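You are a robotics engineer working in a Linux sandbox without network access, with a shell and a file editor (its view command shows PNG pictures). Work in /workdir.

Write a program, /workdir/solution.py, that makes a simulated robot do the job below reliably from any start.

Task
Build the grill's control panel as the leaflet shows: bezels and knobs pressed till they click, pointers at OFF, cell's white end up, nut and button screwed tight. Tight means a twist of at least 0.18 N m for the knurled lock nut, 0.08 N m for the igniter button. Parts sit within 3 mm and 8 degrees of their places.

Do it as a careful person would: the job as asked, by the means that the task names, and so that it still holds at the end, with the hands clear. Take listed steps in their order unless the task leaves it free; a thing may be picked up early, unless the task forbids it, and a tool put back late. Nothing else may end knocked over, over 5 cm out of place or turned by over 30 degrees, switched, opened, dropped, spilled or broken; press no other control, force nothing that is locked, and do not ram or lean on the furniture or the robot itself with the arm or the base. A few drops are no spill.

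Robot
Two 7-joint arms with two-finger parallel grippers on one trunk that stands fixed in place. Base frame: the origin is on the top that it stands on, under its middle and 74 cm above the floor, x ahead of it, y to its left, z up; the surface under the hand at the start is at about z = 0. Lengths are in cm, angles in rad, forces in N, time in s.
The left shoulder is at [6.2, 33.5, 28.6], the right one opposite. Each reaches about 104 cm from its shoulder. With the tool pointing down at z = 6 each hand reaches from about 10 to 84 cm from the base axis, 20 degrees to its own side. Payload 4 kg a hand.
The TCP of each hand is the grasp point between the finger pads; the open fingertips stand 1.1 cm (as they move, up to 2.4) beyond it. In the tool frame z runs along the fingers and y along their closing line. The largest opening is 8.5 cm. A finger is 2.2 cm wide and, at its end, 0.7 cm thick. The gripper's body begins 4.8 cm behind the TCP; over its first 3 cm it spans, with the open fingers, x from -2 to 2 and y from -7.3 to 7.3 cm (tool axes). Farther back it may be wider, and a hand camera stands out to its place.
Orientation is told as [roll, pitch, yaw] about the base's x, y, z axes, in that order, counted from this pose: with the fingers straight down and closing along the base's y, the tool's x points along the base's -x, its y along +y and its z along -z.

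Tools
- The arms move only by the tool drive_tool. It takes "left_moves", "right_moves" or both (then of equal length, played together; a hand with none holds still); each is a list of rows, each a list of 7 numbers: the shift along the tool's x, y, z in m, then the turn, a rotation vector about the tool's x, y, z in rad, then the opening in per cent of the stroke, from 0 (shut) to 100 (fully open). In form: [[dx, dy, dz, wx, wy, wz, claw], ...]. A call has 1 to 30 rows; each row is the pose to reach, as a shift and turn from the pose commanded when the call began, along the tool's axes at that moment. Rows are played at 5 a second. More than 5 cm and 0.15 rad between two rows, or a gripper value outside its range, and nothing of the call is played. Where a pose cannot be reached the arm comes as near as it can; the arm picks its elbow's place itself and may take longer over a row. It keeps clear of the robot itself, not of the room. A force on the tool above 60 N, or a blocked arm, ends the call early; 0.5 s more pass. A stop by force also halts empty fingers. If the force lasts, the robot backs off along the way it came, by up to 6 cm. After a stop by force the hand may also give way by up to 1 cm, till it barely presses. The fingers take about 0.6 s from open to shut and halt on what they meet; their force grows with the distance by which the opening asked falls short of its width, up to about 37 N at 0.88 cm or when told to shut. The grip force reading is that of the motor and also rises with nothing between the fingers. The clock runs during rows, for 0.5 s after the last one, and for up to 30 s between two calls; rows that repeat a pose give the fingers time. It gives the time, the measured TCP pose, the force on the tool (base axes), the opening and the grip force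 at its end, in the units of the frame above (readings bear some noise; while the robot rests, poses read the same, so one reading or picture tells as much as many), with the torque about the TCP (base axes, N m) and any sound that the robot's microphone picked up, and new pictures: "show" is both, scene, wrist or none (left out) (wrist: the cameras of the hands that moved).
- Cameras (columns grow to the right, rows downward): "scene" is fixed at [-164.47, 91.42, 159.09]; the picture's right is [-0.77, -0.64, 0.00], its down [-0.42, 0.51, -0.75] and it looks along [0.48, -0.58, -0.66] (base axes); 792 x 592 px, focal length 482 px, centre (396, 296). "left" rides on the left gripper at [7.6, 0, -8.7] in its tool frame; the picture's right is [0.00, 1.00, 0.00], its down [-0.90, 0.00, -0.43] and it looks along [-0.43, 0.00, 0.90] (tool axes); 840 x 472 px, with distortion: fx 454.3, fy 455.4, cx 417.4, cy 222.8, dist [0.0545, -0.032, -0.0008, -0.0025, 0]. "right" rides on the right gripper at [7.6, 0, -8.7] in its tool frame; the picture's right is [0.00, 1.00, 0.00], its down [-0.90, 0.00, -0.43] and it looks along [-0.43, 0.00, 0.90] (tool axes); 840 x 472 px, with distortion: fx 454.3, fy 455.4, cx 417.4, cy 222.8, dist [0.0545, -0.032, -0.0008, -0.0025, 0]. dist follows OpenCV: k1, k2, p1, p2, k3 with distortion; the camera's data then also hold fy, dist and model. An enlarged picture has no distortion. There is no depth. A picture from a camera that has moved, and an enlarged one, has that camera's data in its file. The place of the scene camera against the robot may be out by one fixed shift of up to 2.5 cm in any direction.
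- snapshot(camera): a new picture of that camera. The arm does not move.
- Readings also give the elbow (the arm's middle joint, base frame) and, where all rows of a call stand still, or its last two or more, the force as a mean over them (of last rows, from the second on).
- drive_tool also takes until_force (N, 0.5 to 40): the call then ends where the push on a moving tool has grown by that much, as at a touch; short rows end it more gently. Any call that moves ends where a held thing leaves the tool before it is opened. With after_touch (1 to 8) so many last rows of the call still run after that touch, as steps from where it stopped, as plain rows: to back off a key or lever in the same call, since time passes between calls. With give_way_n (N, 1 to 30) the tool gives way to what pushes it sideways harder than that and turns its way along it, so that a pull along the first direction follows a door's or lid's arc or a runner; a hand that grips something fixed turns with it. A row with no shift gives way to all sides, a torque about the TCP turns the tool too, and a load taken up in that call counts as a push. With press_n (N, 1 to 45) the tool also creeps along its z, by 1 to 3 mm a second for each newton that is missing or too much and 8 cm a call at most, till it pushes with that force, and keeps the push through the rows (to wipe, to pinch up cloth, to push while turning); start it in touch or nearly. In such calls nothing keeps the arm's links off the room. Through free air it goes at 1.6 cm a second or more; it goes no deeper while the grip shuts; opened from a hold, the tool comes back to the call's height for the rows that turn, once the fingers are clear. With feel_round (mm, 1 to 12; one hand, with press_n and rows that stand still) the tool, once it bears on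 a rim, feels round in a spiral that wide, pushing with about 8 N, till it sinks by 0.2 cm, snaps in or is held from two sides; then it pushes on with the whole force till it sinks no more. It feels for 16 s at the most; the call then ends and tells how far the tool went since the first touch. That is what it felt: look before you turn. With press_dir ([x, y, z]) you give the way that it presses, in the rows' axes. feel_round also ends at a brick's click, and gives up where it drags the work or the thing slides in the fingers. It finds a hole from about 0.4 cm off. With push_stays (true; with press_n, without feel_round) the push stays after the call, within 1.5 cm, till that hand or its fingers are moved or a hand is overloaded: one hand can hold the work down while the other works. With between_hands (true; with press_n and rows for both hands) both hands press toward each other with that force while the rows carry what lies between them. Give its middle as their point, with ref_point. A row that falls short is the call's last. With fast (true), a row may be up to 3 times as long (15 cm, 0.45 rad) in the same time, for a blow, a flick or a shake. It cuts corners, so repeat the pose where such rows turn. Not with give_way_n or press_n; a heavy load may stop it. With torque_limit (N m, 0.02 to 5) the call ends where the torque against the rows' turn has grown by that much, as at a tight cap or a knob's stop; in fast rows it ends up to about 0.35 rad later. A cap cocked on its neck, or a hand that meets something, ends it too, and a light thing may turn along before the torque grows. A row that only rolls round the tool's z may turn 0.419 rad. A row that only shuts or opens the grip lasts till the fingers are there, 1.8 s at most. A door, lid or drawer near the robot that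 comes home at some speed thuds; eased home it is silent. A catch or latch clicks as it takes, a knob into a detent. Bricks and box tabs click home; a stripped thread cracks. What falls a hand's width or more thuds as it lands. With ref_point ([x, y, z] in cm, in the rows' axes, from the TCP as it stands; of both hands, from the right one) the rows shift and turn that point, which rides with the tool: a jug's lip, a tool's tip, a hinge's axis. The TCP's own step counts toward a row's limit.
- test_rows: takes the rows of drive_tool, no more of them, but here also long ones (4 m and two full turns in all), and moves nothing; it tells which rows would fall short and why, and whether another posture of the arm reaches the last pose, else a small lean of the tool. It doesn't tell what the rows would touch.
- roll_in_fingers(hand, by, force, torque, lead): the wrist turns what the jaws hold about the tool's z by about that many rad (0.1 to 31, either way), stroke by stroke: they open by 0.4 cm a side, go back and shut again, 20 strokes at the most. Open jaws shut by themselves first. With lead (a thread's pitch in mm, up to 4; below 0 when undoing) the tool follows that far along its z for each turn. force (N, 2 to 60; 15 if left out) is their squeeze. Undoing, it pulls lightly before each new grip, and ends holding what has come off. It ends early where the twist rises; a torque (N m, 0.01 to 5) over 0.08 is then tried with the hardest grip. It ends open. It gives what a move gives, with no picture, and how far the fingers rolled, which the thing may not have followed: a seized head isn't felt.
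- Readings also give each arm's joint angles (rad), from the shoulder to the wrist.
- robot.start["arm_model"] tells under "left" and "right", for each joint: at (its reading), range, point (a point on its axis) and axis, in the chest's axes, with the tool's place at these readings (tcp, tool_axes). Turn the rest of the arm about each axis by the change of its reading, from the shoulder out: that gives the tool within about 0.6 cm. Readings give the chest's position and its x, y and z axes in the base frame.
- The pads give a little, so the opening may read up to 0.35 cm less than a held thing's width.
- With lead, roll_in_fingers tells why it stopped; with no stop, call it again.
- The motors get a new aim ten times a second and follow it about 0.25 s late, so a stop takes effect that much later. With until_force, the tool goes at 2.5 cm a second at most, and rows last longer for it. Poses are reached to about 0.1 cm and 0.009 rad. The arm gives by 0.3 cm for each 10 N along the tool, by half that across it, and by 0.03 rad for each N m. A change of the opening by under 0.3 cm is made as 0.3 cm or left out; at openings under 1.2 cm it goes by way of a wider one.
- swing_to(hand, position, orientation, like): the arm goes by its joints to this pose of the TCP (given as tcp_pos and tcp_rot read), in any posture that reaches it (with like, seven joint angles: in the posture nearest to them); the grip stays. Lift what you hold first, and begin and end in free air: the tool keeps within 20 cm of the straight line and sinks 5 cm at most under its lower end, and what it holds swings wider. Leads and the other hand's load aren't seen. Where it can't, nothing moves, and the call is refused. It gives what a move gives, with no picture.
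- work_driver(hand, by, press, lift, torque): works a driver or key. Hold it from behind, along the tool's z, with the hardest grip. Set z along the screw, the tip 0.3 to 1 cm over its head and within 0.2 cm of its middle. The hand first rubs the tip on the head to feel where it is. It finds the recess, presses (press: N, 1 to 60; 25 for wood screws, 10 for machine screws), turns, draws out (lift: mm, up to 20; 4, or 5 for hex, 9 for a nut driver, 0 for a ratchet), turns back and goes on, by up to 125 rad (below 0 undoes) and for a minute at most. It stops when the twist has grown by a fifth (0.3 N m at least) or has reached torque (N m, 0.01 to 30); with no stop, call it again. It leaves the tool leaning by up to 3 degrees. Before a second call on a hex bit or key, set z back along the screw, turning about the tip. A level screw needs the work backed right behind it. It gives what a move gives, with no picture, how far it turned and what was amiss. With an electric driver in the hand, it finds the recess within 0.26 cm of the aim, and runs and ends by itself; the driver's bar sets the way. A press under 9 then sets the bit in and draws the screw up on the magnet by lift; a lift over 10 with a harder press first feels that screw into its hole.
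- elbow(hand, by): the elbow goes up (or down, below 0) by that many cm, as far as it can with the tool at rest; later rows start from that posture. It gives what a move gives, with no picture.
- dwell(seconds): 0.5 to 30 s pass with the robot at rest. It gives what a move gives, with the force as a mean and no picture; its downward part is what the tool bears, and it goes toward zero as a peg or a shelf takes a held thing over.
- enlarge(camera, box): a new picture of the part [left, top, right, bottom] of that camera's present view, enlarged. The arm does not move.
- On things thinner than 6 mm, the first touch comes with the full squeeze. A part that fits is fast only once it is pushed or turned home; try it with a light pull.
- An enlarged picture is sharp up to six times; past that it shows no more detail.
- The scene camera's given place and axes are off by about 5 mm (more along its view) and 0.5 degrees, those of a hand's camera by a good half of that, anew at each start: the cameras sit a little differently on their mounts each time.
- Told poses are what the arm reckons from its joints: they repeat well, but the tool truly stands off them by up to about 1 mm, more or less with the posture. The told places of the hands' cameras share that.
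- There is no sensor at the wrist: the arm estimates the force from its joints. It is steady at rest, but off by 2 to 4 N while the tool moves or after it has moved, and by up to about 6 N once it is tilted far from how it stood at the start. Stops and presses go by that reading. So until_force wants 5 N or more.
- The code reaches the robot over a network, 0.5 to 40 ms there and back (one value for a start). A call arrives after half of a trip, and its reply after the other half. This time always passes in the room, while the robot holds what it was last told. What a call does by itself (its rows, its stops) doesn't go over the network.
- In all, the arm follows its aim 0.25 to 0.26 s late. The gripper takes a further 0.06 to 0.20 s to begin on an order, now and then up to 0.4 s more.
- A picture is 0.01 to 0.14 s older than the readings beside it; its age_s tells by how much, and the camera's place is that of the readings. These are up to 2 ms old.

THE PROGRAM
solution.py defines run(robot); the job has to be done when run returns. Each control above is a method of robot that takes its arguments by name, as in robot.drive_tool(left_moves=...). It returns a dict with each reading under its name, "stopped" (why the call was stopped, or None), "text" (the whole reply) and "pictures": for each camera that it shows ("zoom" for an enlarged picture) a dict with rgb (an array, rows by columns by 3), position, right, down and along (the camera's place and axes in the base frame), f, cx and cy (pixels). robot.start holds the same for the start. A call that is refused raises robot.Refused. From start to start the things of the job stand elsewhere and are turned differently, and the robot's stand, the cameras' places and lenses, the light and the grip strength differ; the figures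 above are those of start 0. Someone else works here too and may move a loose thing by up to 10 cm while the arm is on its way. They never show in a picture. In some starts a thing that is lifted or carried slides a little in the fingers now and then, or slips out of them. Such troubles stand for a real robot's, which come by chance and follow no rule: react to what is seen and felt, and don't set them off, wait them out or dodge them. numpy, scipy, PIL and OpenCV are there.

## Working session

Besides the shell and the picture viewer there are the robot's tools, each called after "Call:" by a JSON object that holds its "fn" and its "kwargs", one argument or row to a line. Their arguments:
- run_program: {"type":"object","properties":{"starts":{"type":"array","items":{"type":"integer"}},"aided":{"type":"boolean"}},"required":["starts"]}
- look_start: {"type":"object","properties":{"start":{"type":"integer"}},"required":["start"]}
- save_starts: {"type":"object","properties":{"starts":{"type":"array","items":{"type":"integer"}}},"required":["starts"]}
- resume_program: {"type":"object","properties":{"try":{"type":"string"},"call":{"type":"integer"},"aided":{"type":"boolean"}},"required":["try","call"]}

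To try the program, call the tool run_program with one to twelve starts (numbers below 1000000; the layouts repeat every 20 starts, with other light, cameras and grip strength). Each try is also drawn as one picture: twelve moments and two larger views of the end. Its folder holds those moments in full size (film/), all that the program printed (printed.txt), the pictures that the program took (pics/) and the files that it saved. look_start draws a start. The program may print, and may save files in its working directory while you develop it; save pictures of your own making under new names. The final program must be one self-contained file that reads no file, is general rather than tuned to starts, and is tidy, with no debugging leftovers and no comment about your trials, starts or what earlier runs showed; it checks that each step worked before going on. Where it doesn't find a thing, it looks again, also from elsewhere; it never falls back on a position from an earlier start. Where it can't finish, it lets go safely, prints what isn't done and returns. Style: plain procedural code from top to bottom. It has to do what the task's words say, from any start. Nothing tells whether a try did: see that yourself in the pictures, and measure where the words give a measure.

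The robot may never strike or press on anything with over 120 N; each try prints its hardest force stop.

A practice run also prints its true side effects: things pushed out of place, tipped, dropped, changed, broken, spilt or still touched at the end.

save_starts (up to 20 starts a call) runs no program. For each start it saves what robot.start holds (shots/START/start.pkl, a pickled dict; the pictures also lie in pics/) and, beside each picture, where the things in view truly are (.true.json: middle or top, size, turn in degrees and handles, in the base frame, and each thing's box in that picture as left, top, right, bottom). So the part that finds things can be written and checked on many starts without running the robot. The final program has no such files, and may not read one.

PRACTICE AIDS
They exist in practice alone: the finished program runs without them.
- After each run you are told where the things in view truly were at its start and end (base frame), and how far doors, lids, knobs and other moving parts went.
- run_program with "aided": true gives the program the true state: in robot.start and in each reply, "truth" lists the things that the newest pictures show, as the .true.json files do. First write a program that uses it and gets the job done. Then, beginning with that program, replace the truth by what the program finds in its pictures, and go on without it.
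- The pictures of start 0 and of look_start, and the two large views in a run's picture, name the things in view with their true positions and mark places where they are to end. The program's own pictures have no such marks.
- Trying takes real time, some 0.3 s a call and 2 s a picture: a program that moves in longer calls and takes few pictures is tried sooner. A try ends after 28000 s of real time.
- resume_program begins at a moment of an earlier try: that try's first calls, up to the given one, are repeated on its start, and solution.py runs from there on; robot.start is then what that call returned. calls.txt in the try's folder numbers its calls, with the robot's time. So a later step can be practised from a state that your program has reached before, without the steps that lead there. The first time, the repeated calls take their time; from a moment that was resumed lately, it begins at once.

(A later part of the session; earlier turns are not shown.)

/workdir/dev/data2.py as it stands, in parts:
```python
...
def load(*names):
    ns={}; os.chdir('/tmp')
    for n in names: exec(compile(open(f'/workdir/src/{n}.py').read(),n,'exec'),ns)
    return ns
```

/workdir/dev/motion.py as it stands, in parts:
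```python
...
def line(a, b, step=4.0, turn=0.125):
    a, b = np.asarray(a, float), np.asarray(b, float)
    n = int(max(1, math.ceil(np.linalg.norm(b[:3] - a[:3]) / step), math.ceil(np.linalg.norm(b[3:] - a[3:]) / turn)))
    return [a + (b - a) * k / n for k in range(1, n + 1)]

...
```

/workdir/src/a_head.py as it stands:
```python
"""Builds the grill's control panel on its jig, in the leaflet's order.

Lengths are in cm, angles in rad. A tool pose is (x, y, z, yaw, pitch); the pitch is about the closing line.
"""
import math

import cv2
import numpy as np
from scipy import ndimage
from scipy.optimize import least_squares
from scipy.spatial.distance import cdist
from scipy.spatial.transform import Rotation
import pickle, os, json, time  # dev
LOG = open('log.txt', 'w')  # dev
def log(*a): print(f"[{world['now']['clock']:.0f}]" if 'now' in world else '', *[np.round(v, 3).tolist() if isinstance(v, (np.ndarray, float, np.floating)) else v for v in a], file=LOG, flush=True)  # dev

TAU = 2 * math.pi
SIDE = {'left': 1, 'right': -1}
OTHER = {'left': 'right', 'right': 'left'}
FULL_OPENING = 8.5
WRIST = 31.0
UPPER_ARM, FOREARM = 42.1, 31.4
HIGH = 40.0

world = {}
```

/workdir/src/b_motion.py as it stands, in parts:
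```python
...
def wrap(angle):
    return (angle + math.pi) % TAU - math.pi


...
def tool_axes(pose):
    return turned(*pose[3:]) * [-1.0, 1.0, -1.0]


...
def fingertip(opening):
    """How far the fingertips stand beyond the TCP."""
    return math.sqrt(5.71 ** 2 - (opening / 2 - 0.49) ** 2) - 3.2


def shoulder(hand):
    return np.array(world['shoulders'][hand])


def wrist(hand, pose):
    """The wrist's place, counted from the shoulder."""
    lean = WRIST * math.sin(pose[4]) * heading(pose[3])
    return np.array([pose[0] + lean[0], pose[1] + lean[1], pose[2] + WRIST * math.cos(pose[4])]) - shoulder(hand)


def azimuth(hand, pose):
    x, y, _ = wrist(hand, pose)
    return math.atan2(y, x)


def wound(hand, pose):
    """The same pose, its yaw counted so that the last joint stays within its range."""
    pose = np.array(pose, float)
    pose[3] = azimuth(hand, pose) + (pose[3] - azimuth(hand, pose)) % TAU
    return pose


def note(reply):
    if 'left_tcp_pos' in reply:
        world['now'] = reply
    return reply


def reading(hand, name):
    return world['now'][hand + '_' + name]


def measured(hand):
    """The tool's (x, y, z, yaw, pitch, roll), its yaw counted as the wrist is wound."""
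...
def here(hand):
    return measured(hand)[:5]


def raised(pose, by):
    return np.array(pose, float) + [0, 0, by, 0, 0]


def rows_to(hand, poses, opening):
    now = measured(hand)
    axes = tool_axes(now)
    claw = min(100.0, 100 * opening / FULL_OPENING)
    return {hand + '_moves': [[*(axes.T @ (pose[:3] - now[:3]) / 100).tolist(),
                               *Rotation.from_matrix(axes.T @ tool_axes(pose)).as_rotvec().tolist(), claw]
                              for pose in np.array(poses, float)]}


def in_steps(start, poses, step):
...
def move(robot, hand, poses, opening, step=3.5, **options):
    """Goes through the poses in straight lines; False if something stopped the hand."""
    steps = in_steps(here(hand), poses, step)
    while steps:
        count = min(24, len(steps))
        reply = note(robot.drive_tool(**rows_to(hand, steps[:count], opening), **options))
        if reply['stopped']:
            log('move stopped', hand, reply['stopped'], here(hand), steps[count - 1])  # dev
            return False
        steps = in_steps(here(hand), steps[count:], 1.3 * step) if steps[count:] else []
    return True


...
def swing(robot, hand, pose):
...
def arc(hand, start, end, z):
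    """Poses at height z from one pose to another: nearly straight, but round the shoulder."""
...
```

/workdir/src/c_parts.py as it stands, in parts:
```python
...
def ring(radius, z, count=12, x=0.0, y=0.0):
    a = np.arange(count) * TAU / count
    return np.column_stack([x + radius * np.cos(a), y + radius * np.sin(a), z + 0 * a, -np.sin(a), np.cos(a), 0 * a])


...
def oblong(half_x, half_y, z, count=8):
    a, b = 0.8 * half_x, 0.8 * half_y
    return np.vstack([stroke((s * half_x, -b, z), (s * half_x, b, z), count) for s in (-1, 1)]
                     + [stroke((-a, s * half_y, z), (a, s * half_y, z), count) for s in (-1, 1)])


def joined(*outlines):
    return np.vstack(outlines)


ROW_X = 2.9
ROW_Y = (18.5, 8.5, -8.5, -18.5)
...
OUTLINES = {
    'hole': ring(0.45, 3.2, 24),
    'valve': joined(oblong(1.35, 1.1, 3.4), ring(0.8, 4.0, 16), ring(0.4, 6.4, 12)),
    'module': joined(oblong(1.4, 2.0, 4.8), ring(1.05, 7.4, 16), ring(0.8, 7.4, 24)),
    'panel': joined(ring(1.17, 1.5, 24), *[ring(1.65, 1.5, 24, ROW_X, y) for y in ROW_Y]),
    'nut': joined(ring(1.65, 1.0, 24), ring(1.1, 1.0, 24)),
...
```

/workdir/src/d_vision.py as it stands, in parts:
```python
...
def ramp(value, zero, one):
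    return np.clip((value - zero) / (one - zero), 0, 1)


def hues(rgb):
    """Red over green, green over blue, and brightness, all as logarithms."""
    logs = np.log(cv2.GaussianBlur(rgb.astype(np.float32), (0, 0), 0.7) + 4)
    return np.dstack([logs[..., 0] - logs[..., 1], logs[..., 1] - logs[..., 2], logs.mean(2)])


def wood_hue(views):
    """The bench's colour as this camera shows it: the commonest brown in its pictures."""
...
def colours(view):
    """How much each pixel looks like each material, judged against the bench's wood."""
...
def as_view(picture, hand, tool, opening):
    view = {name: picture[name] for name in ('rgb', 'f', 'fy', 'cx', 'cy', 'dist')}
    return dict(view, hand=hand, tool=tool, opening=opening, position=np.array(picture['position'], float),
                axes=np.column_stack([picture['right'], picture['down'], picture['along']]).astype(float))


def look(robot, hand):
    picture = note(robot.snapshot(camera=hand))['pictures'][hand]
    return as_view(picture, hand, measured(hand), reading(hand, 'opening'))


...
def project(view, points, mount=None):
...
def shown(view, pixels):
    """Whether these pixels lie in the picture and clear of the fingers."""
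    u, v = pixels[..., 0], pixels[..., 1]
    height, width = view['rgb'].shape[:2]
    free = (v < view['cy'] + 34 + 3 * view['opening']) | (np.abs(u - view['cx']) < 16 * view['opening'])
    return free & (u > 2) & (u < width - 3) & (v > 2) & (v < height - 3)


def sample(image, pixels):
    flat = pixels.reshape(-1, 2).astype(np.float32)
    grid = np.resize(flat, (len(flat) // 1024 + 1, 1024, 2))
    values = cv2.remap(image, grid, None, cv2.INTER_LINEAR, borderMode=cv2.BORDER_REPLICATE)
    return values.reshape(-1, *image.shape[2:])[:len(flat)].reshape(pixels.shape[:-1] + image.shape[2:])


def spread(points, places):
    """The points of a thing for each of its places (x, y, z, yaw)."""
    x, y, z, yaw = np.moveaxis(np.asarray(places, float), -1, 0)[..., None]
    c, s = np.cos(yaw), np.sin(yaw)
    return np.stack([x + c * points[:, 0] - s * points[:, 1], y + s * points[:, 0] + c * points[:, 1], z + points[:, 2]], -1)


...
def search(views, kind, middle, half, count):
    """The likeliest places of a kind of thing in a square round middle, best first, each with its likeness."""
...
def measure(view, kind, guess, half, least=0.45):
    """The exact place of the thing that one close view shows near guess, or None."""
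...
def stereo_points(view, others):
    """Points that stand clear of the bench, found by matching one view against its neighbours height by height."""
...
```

```bash
cd /workdir; cat >> src/c_parts.py <<'E'
OUTLINES['pocket'] = joined(oblong(1.85, 2.5, 2.6), oblong(1.45, 2.05, 2.6))
OUTLINES['neck'] = joined(ring(1.05, 8.6, 24), ring(0.8, 8.6, 24))
OUTLINES['capped neck'] = joined(ring(1.05, 8.6, 24), ring(0.7, 9.0, 16))
OUTLINES['cut-out'] = ring(1.65, 6.3, 36)
OUTLINES['stem'] = joined(ring(0.8, 6.0, 20), ring(0.4, 8.4, 20))

# The room that a thing takes, as upright posts (x, y, top, radius).
BULK = {
    'jig': [(ROW_X, y, top, radius) for top, radius in ((1.2, 5.3), (3.2, 1.0)) for y in np.arange(-20.0, 20.1)]
           + [(x, y, 6.0, 1.25) for x in np.arange(-0.4, 6.3, 1.1) for y in (-22.9, 22.9)]
           + [(ROW_X, y, 7.3, 0.3) for y in (-22.9, 22.9)] + [(0, y, 2.6, 2.0) for y in (-0.7, 0.7)],
    'panel': [(ROW_X, y, 1.5, 5.5) for y in np.arange(-20.0, 20.1, 2)] + [(8.25, y, 3.3, 0.2) for y in np.arange(-24.0, 24.1)],
    'valve': [(0, 0, 3.4, 1.6), (0, 0, 6.4, 0.5), (2.8, 0, 2.9, 1.0)],
    'module': [(0, -0.7, 4.8, 1.7), (0, 0.7, 4.8, 1.7), (0, 0, 7.4, 1.05)],
    'nut': [(0, 0, 1.0, 1.7)],
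    'cell': [(0, 0, 5.0, 0.7)],
    'button': [(0, 0, 2.5, 1.45)],
    'bezel': [(0, 0, 1.3, 2.9)],
    'knob': [(0, 0, 3.2, 2.25)],
}

# The parts in the leaflet's order.
#   seats: where they go, in the jig's frame       target: the outline looked at there before the part goes in
#   entry: the height over the seat at which it can first touch      rest: how high it may stay after a light push
#   grip: width, height of the fingertips, x       faces: the tool's yaws against the part, if it has flat faces
#   handle: a round place to take it by when it is only moved aside
#   keyed: the turns at which it fits, if it is not the same all round
ROW = [(ROW_X, y) for y in ROW_Y]
QUARTERS = (TAU / 4, 3 * TAU / 4)
PARTS = {
    'valve': dict(seats=ROW, z=2.0, target='hole', entry=1.4, rest=0.25, grip=(2.2, 1.55, 0), faces=(0, math.pi),
                  handle=(0.75, 4.6, 0), keyed=(0,)),
    'module': dict(seats=[(0, 0)], z=1.2, target='pocket', entry=2.1, rest=0.3, grip=(2.8, 2.6, 0), faces=QUARTERS,
                   handle=(2.05, 5.4, 0), keyed=(0, math.pi)),
    'panel': dict(seats=[(0, 0)], z=4.8, target=None, entry=3.9, rest=0.3, grip=(0.3, 1.75, 8.25), faces=QUARTERS, keyed=(0,)),
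    'nut': dict(seats=[(0, 0)], z=6.3, target='neck', entry=2.3, rest=1.1, grip=(3.35, 0.22, 0)),
    'cell': dict(seats=[(0, 0)], z=4.0, target='neck', entry=4.6, rest=1.4, grip=(1.4, 3.8, 0)),
    'button': dict(seats=[(0, 0)], z=7.65, target='capped neck', entry=1.4, rest=0.85, grip=(2.85, 0.4, 0)),
    'bezel': dict(seats=ROW, z=5.92, target='cut-out', entry=2.5, rest=0.3, grip=(5.7, 0.5, 0)),
    'knob': dict(seats=ROW, z=6.8, target='stem', entry=1.6, rest=0.45, grip=(4.5, 1.2, 0), keyed=(0,)),
}
E
cat > src/e_room.py <<'E'


# ---------------------------------------------------------------- room for the hands

def posts_of(thing):
    bulk = np.array(BULK[thing['kind']], float)
    return np.column_stack([spread(bulk, thing['place']), bulk[:, 3]])


def obstacles(without=None):
    return np.vstack([world['posts']] + [posts_of(thing) for thing in world['things'] if thing is not without])


def hand_balls(opening):
    """The hand, its camera and the wrist as balls (x, y, z, radius) in the tool's frame."""
    y, tip = opening / 2, fingertip(opening)
    finger = [(x, y + 0.35, tip - back, 0.5) for x in (-0.7, 0.7) for back in (0.5, 1.7, 2.9)]
    finger += [(0, y + 1.0, tip - 4.6, 1.4), (0, y + 1.9, tip - 5.4, 1.5), (0, 5.0, -8.0, 1.9)]
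    body = [(0, 0, -9, 4.0), (4.5, 0, -12, 3.0), (8.2, 0, -10, 3.2)] + [(0, 0, z, 4.7) for z in (-14, -19, -25, -WRIST)]
    return np.array(finger + [(x, -y, z, radius) for x, y, z, radius in finger] + body)


def gaps(balls, pose, posts):
    """How far each ball of a hand at this pose is from the nearest post that reaches up to it."""
    centres = balls[:, :3] @ tool_axes(pose).T + pose[:3]
    posts = posts[(np.abs(posts[:, :2] - centres[-1, :2] / 2 - pose[:2] / 2).max(1) < 27)
                  & (posts[:, 2] > (centres[:, 2] - balls[:, 3]).min() - 0.05)]
    if not len(posts):
        return np.full(len(balls), 20.0)
    aside = cdist(centres[:, :2], posts[:, :2]) - posts[:, 3]
    above = np.maximum(centres[:, 2:] - posts[:, 2], 0)
    return np.where(above > 0, np.hypot(np.maximum(aside, 0), above), aside).min(1) - balls[:, 3]


def awkwardness(hand, poses, opening, posts):
    """A cost for working at these poses: for nearness to things and to the ends of the arm's reach."""
    balls, cost = hand_balls(opening), 0.0
    for pose in poses:
        length = np.linalg.norm(wrist(hand, pose))
        twist = abs(wrap(pose[3] - azimuth(hand, pose)))
        heights = balls[-7:, :3] @ tool_axes(pose)[2] + pose[2] - balls[-7:, 3]
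        if not 24.6 < length < 72 or twist < 0.25 or heights.min() < 1.0:
            return math.inf
        room = gaps(balls, pose, posts)
        if room.min() < -0.4:
            return math.inf
        cost += 3 * (ramp(room / np.minimum(1 + balls[:, 3], 3.5), 1, -0.3) ** 2).sum()
        cost += 1.5 * ramp(twist, 1.0, 0.25) + ramp(length, 27, 24.6) + 1.5 * ramp(length, 60, 72)
    return cost / len(poses)


def route(hand, start, goal, opening, load=None):
    """Poses from start to goal, crossing as low as the hand and its load pass clear of everything."""
    start, goal = np.array(start), wound(hand, goal)
    balls, posts = hand_balls(opening), obstacles(load and load['thing'])
    if load:
        radius = min(BULK[load['thing']['kind']][0][3], 3.0)
        balls = np.vstack([[*load['at'] - [0, 0, radius], radius], balls])
    balls[:, 2] += 1.5
    least = min(gaps(balls, start, posts).min(), gaps(balls, goal, posts).min(), 1.8) - 0.3
    for z in np.arange(max(start[2], goal[2]), 35, 2.0) if max(start[2], goal[2]) < 35 else [max(start[2], goal[2])]:
        poses = arc(hand, start, goal, z)
        if all(gaps(balls, pose, posts).min() > least for pose in in_steps(poses[0], poses[1:], 3.0)):
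            break
    return poses + [goal]


def in_reach(robot, hand, poses, opening):
    try:
        text = robot.test_rows(**rows_to(hand, poses, opening))['text']
    except robot.Refused as why:
        log('test refused', why)  # dev
        return False
    if 'every row is in reach' not in text: log('   test', hand, np.array(poses[-1]), text[:150])  # dev
    return 'every row is in reach' in text


def ready(robot, hand):
    """Brings the hand high over the bench's middle, in the arm's plainest posture."""
    move(robot, hand, [raised(here(hand), max(0.0, 32 - here(hand)[2]))], world['opening'][hand])
    swing(robot, hand, wound(hand, [43, 16 * SIDE[hand], 32, math.pi, 0]))


def park(robot, hand):
    move(robot, hand, [raised(here(hand), max(0.0, 32 - here(hand)[2]))], world['opening'][hand])
    spot = [14, 62 * SIDE[hand], HIGH, -SIDE[hand] * TAU / 4, 0]
    if not swing(robot, hand, wound(hand, spot)):
        ready(robot, hand)
        swing(robot, hand, wound(hand, spot))
    world['working'] = None


def use(robot, hand):
    """Makes this hand the working one, with the other out of its way."""
    if world['working'] != hand:
        if world['working']:
            park(robot, world['working'])
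        ready(robot, hand)
        world['working'] = hand


def straighten(robot, hand):
    """Lifts an elbow that has strayed to the side."""
    if abs(reading(hand, 'joint angles')[2]) > 0.4 and abs(here(hand)[4]) < 0.1:
        try:
            note(robot.elbow(hand=hand, by=12))
        except robot.Refused:
            pass


def travel(robot, hand, goal, opening, load=None):
    if not in_reach(robot, hand, route(hand, here(hand), goal, opening, load), opening):
        if load and load['thing']['kind'] == 'panel':
            return False
        ready(robot, hand)
    move(robot, hand, route(hand, here(hand), goal, opening, load), opening)
    straighten(robot, hand)
    return np.linalg.norm(here(hand)[:3] - goal[:3]) < 1.0 and abs(wrap(here(hand)[3] - goal[3])) < 0.1
E
cat > src/f_survey.py <<'E'


# ---------------------------------------------------------------- looking the bench over

NEAR_STATIONS = [(20, 62, 0.15), (20, 52, 0.3), (20, 40, 0.445), (22, 24, 0.445), (24, 8, 0.445)]
FAR_STATIONS = [(-5, 60, 0.15), (-1, 48, 0.3), (0, 36, 0.445), (0, 21, 0.445), (0, 6, 0.445)]


def stations(hand, far=None):
    """Poses from which a hand's camera looks down on its half of the bench: the near row, or one at x = far."""
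    row = NEAR_STATIONS if far is None else [(far + x, y, pitch) for x, y, pitch in FAR_STATIONS]
    return [np.array([x, y * SIDE[hand], HIGH - (0 if far is None else 3), SIDE[hand] * TAU / 4, pitch]) for x, y, pitch in row]


def look_from(robot, hand, poses):
    views = []
    for pose in poses:
        pose = wound(hand, pose)
        if views or not swing(robot, hand, pose):
            move(robot, hand, [raised(here(hand), max(0.0, pose[2] - here(hand)[2])), pose], FULL_OPENING)
        views.append(look(robot, hand))
    return views


def find_jig(views):
    found = search(views, 'jig', (28, 0, 0), 40, 6)
    log('jig', [(round(f[0], 2), np.round(f[1], 2).tolist()) for f in found[:2]])  # dev
    return found[0][1] if found and found[0][0] > 0.7 else None


def calibrate(robot, hand, jig, views):
    """Finds how the camera sits on its mount, and where the jig is for this arm, from the manifold's holes."""
    holes = np.array([(x, y, 3.2) for x, y in ROW])
    spots = spread(np.array([(ROW_X, y, 0) for y in (-12, -8.5, 0, 8.5, 12)]), jig)
    x, y, _ = min(spots, key=lambda spot: abs(np.linalg.norm(spot[:2] - shoulder(hand)[:2]) - 44))
    views = list(views)
    for k, twist in enumerate(np.linspace(0.8, TAU - 0.8, 6)):
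        pose = np.array([x, y, (19, 13)[k % 2], azimuth(hand, [x, y, 0, 0, 0]) + twist, 0])
        way = arc(hand, here(hand), pose, 32) + [pose] if k == 0 else [pose]
        if in_reach(robot, hand, way, FULL_OPENING) and move(robot, hand, way, FULL_OPENING):
            views.append(look(robot, hand))
            straighten(robot, hand)
    for half in (1.2, 0.3):
        sightings = []
        for view in views:
            for k, hole in enumerate(spread(holes, jig)):
                place = measure(view, 'hole', hole * [1, 1, 0], half, least=0.6)
                if place is not None:
                    sightings.append((view, k, project(view, place[:3] + [0, 0, 3.2])))
        if len(sightings) < 8:
            raise Unfinished('the ' + hand + ' camera could not be checked against the jig')

        def misses(guess):
            points = spread(holes, [*guess[6:8], 0, guess[8]])
            return np.concatenate([(project(view, points[k], guess[:6]) - pixel) / view['f']
                                   * min(25, np.linalg.norm(points[k] - view['position'])) for view, k, pixel in sightings]
                                  + [0.03 * guess[:3], 2 * guess[3:6]])

        guess = np.array([*world['mount'][hand], *jig[[0, 1, 3]]])
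        for loss in ('soft_l1', 'cauchy'):
            guess = least_squares(misses, guess, loss=loss, f_scale=0.05).x
        world['mount'][hand], jig = guess[:6], np.array([*guess[6:8], 0, wrap(guess[8])])
    log('calibrated', hand, len(sightings), 'median miss', np.median(np.abs(misses(guess))), guess[:3], guess[3:6] * 1000, jig)  # dev
    return jig


def bare_bench(view):
    """The pixels that show plain bench."""
    light = cv2.morphologyEx(hues(view['rgb'])[..., 2], cv2.MORPH_CLOSE, np.ones((5, 5)))
    rough = cv2.morphologyEx(cv2.GaussianBlur(light, (0, 0), 1.0), cv2.MORPH_GRADIENT, np.ones((5, 5)))
    patches, _ = ndimage.label((cv2.medianBlur(colours(view)['wood'], 5) > 200) & (rough < 0.2))
    large = (np.bincount(patches.ravel())[patches] > 4000) & (patches > 0)
    return cv2.erode(large.astype(np.uint8), np.ones((5, 5)))


def map_bench(views, jig):
    """Notes where the bench is bare, and whatever else stands on it or behind it, as posts."""
    corner = np.array([-20, -90, 0])
    cells = np.moveaxis(np.indices((110, 180, 29)), 0, -1) + corner
    clear, hit, votes = np.zeros(cells.shape[:3], bool), np.zeros(cells.shape[:3], bool), np.zeros(cells.shape[:3], int)
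    for view in views:
        pixels = project(view, cells)
        clear |= (sample(bare_bench(view), pixels) > 0) & shown(view, pixels)
        others = sorted(views, key=lambda other: np.linalg.norm(other['position'] - view['position']))[1:7]
        index = np.round(stereo_points(view, others) - corner).astype(int)
        seen = np.zeros_like(hit)
        seen[tuple(index[((index >= 0) & (index < hit.shape)).all(1)].T)] = True
        hit |= seen
        votes += ndimage.binary_dilation(seen)
    low = cells[..., 2] < 7
    solid = hit & (votes >= 2) & (low | ~clear)
    solid &= ndimage.binary_dilation((solid & low).any(2))[..., None]
    tops, bare, xy = (solid * cells[..., 2]).max(2).astype(float), clear[..., 0], cells[:, :, 0, :2]
    known = np.vstack([posts_of(thing) for thing in world['things']])
    apart = (cdist(xy.reshape(-1, 2), known[:, :2]) - known[:, 3]).min(1).reshape(tops.shape)
    tops[(apart < 2.5) & (tops < 11) | (apart < 1.0)] = 0
    # Stereo misses the tops of the leaflets, which lean back from where they begin to hide the bench.
    hidden = ndimage.binary_opening(~bare & (apart > 1.0) & (xy[..., 0] > jig[0] + 22), np.ones((7, 7)))
    tops = np.maximum(tops, np.minimum(1.45 * np.cumsum(hidden, 0), 27) * hidden)
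    wall = xy[bare.sum(1) > 10][:, 0, 0].max() + 1
    tops[xy[..., 0] >= wall] = 0
    fixed = [(wall + 1, y, 200, 1.0) for y in range(-110, 110)] + [(0, 0, 70, 3.0), (0, 0, 8, 4.8)]
    fixed += [(*shoulder(hand)[:2], 36, 4.8) for hand in SIDE]
    world['posts'] = np.vstack([np.column_stack([xy[tops > 0], tops[tops > 0], np.zeros((tops > 0).sum())]), fixed])
    world['bare'] = xy[ndimage.binary_erosion(ndimage.binary_closing(bare, np.ones((8, 8))), np.ones((9, 9)))].astype(float)
    log('wall', wall, 'posts', len(world['posts']))  # dev
    pickle.dump((tops, bare), open('map.pkl', 'wb'))  # dev


def loose(kind):
    return [thing for thing in world['things'] if thing['kind'] == kind and not thing['built']]


def missing(kind):
    return len(PARTS[kind]['seats']) - sum(thing['kind'] == kind for thing in world['things'])


def list_things(views, kinds, middle, half):
    """Adds the parts not yet known that the views show, the clearest first."""
    found = [(score + (kind == 'panel'), kind, place) for kind in kinds if missing(kind)
             for score, place in search(views, kind, middle, half, 14) if score > (0.8 if kind == 'panel' else 0.4)]
    for score, kind, place in sorted(found, key=lambda item: -item[0]):
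        taken = np.vstack([posts_of(thing) for thing in world['things']])
        free = (np.linalg.norm(taken[:, :2] - place[:2], axis=1) > taken[:, 3] + 0.3).all()
        false = any(kind == other and np.linalg.norm(place[:2] - spot) < 2 for other, spot in world['false'])
        if missing(kind) and not false and (free or kind == 'panel'):
            world['things'].append(dict(kind=kind, place=place, built=False, failures=0))
            log('found', kind, score, place, versus_truth(kind, place))  # dev


def survey(robot):
    """Finds the jig, the parts and all that is in the way, and calibrates both hand cameras."""
    views = {}
    for hand in SIDE:
        x, y, _, yaw, _ = here(hand)
        move(robot, hand, [[min(x, 40), y, 38, yaw, 0], [32, 0.4 * y + 24 * SIDE[hand], HIGH, yaw, 0]], FULL_OPENING)
        swing(robot, hand, wound(hand, [32, 45 * SIDE[hand], HIGH, SIDE[hand] * TAU / 4, 0]))
    for shift in (0, 9):
        for hand in SIDE:
            views[hand] = views.get(hand, []) + look_from(robot, hand, [pose + [shift, 0, 0, 0, 0] for pose in stations(hand)])
            world['wood'][hand] = wood_hue(views[hand])
            park(robot, hand)
        jig = find_jig(views['left'] + views['right'])
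        if jig is not None:
            break
    else:
        raise Unfinished('the jig was not found')
    world['far'] = min(jig[0] + 27, 54)
    for hand in SIDE:
        views[hand] += look_from(robot, hand, stations(hand, world['far']))
        ready(robot, hand)
        world['jig'][hand] = calibrate(robot, hand, jig, views[hand])
        park(robot, hand)
    views = views['left'] + views['right']
    world['things'].append(dict(kind='jig', place=world['jig']['left'], built=True))
    list_things(views, PARTS, (32, jig[1], 0), 62)
    map_bench(views, jig)


def look_again(robot, kind, near=None):
    """Looks for a missing part: round where it was last known, then over the whole bench from new places."""
    for shift in ((0, 0, 0, 0, 0), (5, 6, -3, 0, 0), (-5, -6, -3, 0, 0)):
        for hand in sorted(SIDE, key=lambda hand: -SIDE[hand] * (1 if near is None else near[1])):
            poses = [pose + shift for pose in stations(hand) + stations(hand, world['far'] - max(shift[0], 0))[::-1]]
            if near is not None and not any(shift):
                poses = [pose for pose in poses if np.linalg.norm(pose[:2] - near[:2] - [0, 6 * SIDE[hand]]) < 27]
            if poses:
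                use(robot, hand)
                move(robot, hand, [raised(here(hand), max(0.0, 32 - here(hand)[2]))], FULL_OPENING)
                list_things(look_from(robot, hand, poses), [kind], (32, world['jig'][hand][1], 0), 62)
                ready(robot, hand)
            if not missing(kind):
                return
E
python3 - <<'E'
s=open('/workdir/src/b_motion.py').read()
s=s.replace("""    if 'left_tcp_pos' in reply:
        world['now'] = reply
    return reply
""","""    world['now'] = reply
    world['heard'] += [line for line in reply['text'].splitlines() if line.startswith('heard')]
    if any(line.startswith('heard') for line in reply['text'].splitlines()): log(world['heard'][-1])  # dev
    return reply
""")
s=s.replace("""    steps = in_steps(here(hand), poses, step)
    while steps:""","""    world['opening'][hand] = opening
    steps = in_steps(here(hand), poses, step)
    while steps:""")
s=s.replace("""    axes = tool_axes(now)
    claw""","""    axes = tool_axes(now)
    claw""")
open('/workdir/src/b_motion.py','w').write(s)
s=open('/workdir/src/a_head.py').read()
s=s.replace("world = {}\n","""world = {}


class Unfinished(Exception):
    \"\"\"The job cannot go on; the message says why.\"\"\"
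""")
s+='''
NAMES = {'valve': 'gas valve', 'module': 'igniter module', 'cell': 'igniter cell', 'nut': 'knurled lock nut', 'button': 'igniter button', 'bezel': 'knob bezel', 'knob': 'control knob', 'panel': 'control panel'}  # dev
HEIGHT = {'valve': 6.4, 'module': 7.4, 'cell': 5, 'nut': 1, 'button': 2.5, 'bezel': 1.3, 'knob': 3.2, 'panel': 3.3}  # dev
TRUTH, SAVED = {}, []  # dev
def true_place(t, kind):  # dev
    a = math.radians(t['yaw']) + math.pi / 2; back = {'valve': 1.2, 'panel': 2.9}.get(kind, 0)  # dev
    return np.array([t['centre'][0] - back * math.cos(a), t['centre'][1] - back * math.sin(a), t['centre'][2] - HEIGHT[kind] / 2, a]), t['tilt']  # dev
def versus_truth(kind, place, fresh=False):  # dev
    all_ = [true_place(t, kind) for t in (world['now'].get('truth', []) if fresh else TRUTH.values()) if t['name'] == NAMES[kind]]  # dev
    if not all_: return ''  # dev
    p, tilt = min(all_, key=lambda q: np.linalg.norm(q[0][:2] - place[:2])); e = place - p; e[3] = wrap(e[3] * 2) / 2 if kind == 'module' else wrap(e[3]) * ('keyed' in PARTS[kind])  # dev
    return f'ERR {np.round(e, 2).tolist()} tilt {tilt}'  # dev
def save(tag, view, **more):  # dev
    SAVED.append(tag); pickle.dump(dict({k: v for k, v in view.items() if k not in ('colours', 'soft')}, rgb=cv2.imencode('.png', view['rgb'])[1], tag=tag, truth=world['now'].get('truth'), mount=world['mount'], wood=world['wood'], **more), open(f'v{len(SAVED):03d}_{tag}.pkl', 'wb'))  # dev
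'''
open('/workdir/src/a_head.py','w').write(s)
s=open('/workdir/src/d_vision.py').read()
s=s.replace("""    return as_view(picture, hand, measured(hand), reading(hand, 'opening'))""","""    TRUTH.update({(t['name'], tuple(t['centre'])): t for t in world['now'].get('truth', [])})  # dev
    return as_view(picture, hand, measured(hand), reading(hand, 'opening'))""")
open('/workdir/src/d_vision.py','w').write(s)
E
grep -h -o "heard[^']*'" runs/013_start0/log.txt | sort | uniq -c; grep -h "press 30\|roll" runs/013_start0/log.txt | cut -c1-600 | head -4
```

```text
      4 heard: snap'
roll left [27.21, 14.01, 10.89] [-0.007, -0.004, -0.176] F [-1.3, -0.4, -0.9] T [0.0, -0.19, -0.09] w 4.19 0.0 ['left_mean force: [-1.42, -0.46, -1.45]', 'right_mean force: [0.07, 2.34, -3.16]', 'fingers rolled: 14.835', 'strokes: 6']
roll left [27.07, 14.02, 10.87] [0.01, 0.0, 3.112] F [-2.3, -1.5, 0.2] T [0.34, -0.17, 0.0] w 4.29 0.0 ['left_mean force: [-2.43, -1.42, 0.24]', 'right_mean force: [0.07, 2.28, -3.08]', 'fingers rolled: 3.822', 'strokes: 4', 'stopped: the twist at the wrist rose to the torque asked for']
press 30 right [30.0, -4.61, 8.39] [0.004, 0.0, -1.565] F [-5.4, -6.4, 30.5] T [-0.37, -0.2, 0.14] w 5.76 37.2 ['left_mean force: [-0.48, -2.14, -1.65]', 'right_mean force: [-5.33, -6.16, 28.58]', 'heard: snap']
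press 30 right [30.04, 5.43, 8.38] [0.003, -0.002, -1.573] F [-4.9, -10.3, 30.1] T [0.02, -0.19, -0.11] w 5.6 36.5 ['left_mean force: [-0.41, -2.19, -1.78]', 'right_mean force: [-4.79, -9.94, 28.66]']
```

```bash
cd /workdir; wc -l src/*.py; for f in src/*.py; do python3 -c "import ast,sys; ast.parse(open('$f').read())" || echo BAD $f; done; tail -5 src/f_survey.py; grep -n "heard\|opening'\]\[hand\]" src/b_motion.py
```

```text
   43 src/a_head.py
  152 src/b_motion.py
  113 src/c_parts.py
  222 src/d_vision.py
  118 src/e_room.py
  173 src/f_survey.py
  821 total
                move(robot, hand, [raised(here(hand), max(0.0, 32 - here(hand)[2]))], FULL_OPENING)
                list_things(look_from(robot, hand, poses), [kind], (32, world['jig'][hand][1], 0), 62)
                ready(robot, hand)
            if not missing(kind):
                return
50:    world['heard'] += [line for line in reply['text'].splitlines() if line.startswith('heard')]
51:    if any(line.startswith('heard') for line in reply['text'].splitlines()): log(world['heard'][-1])  # dev
98:    world['opening'][hand] = opening
```

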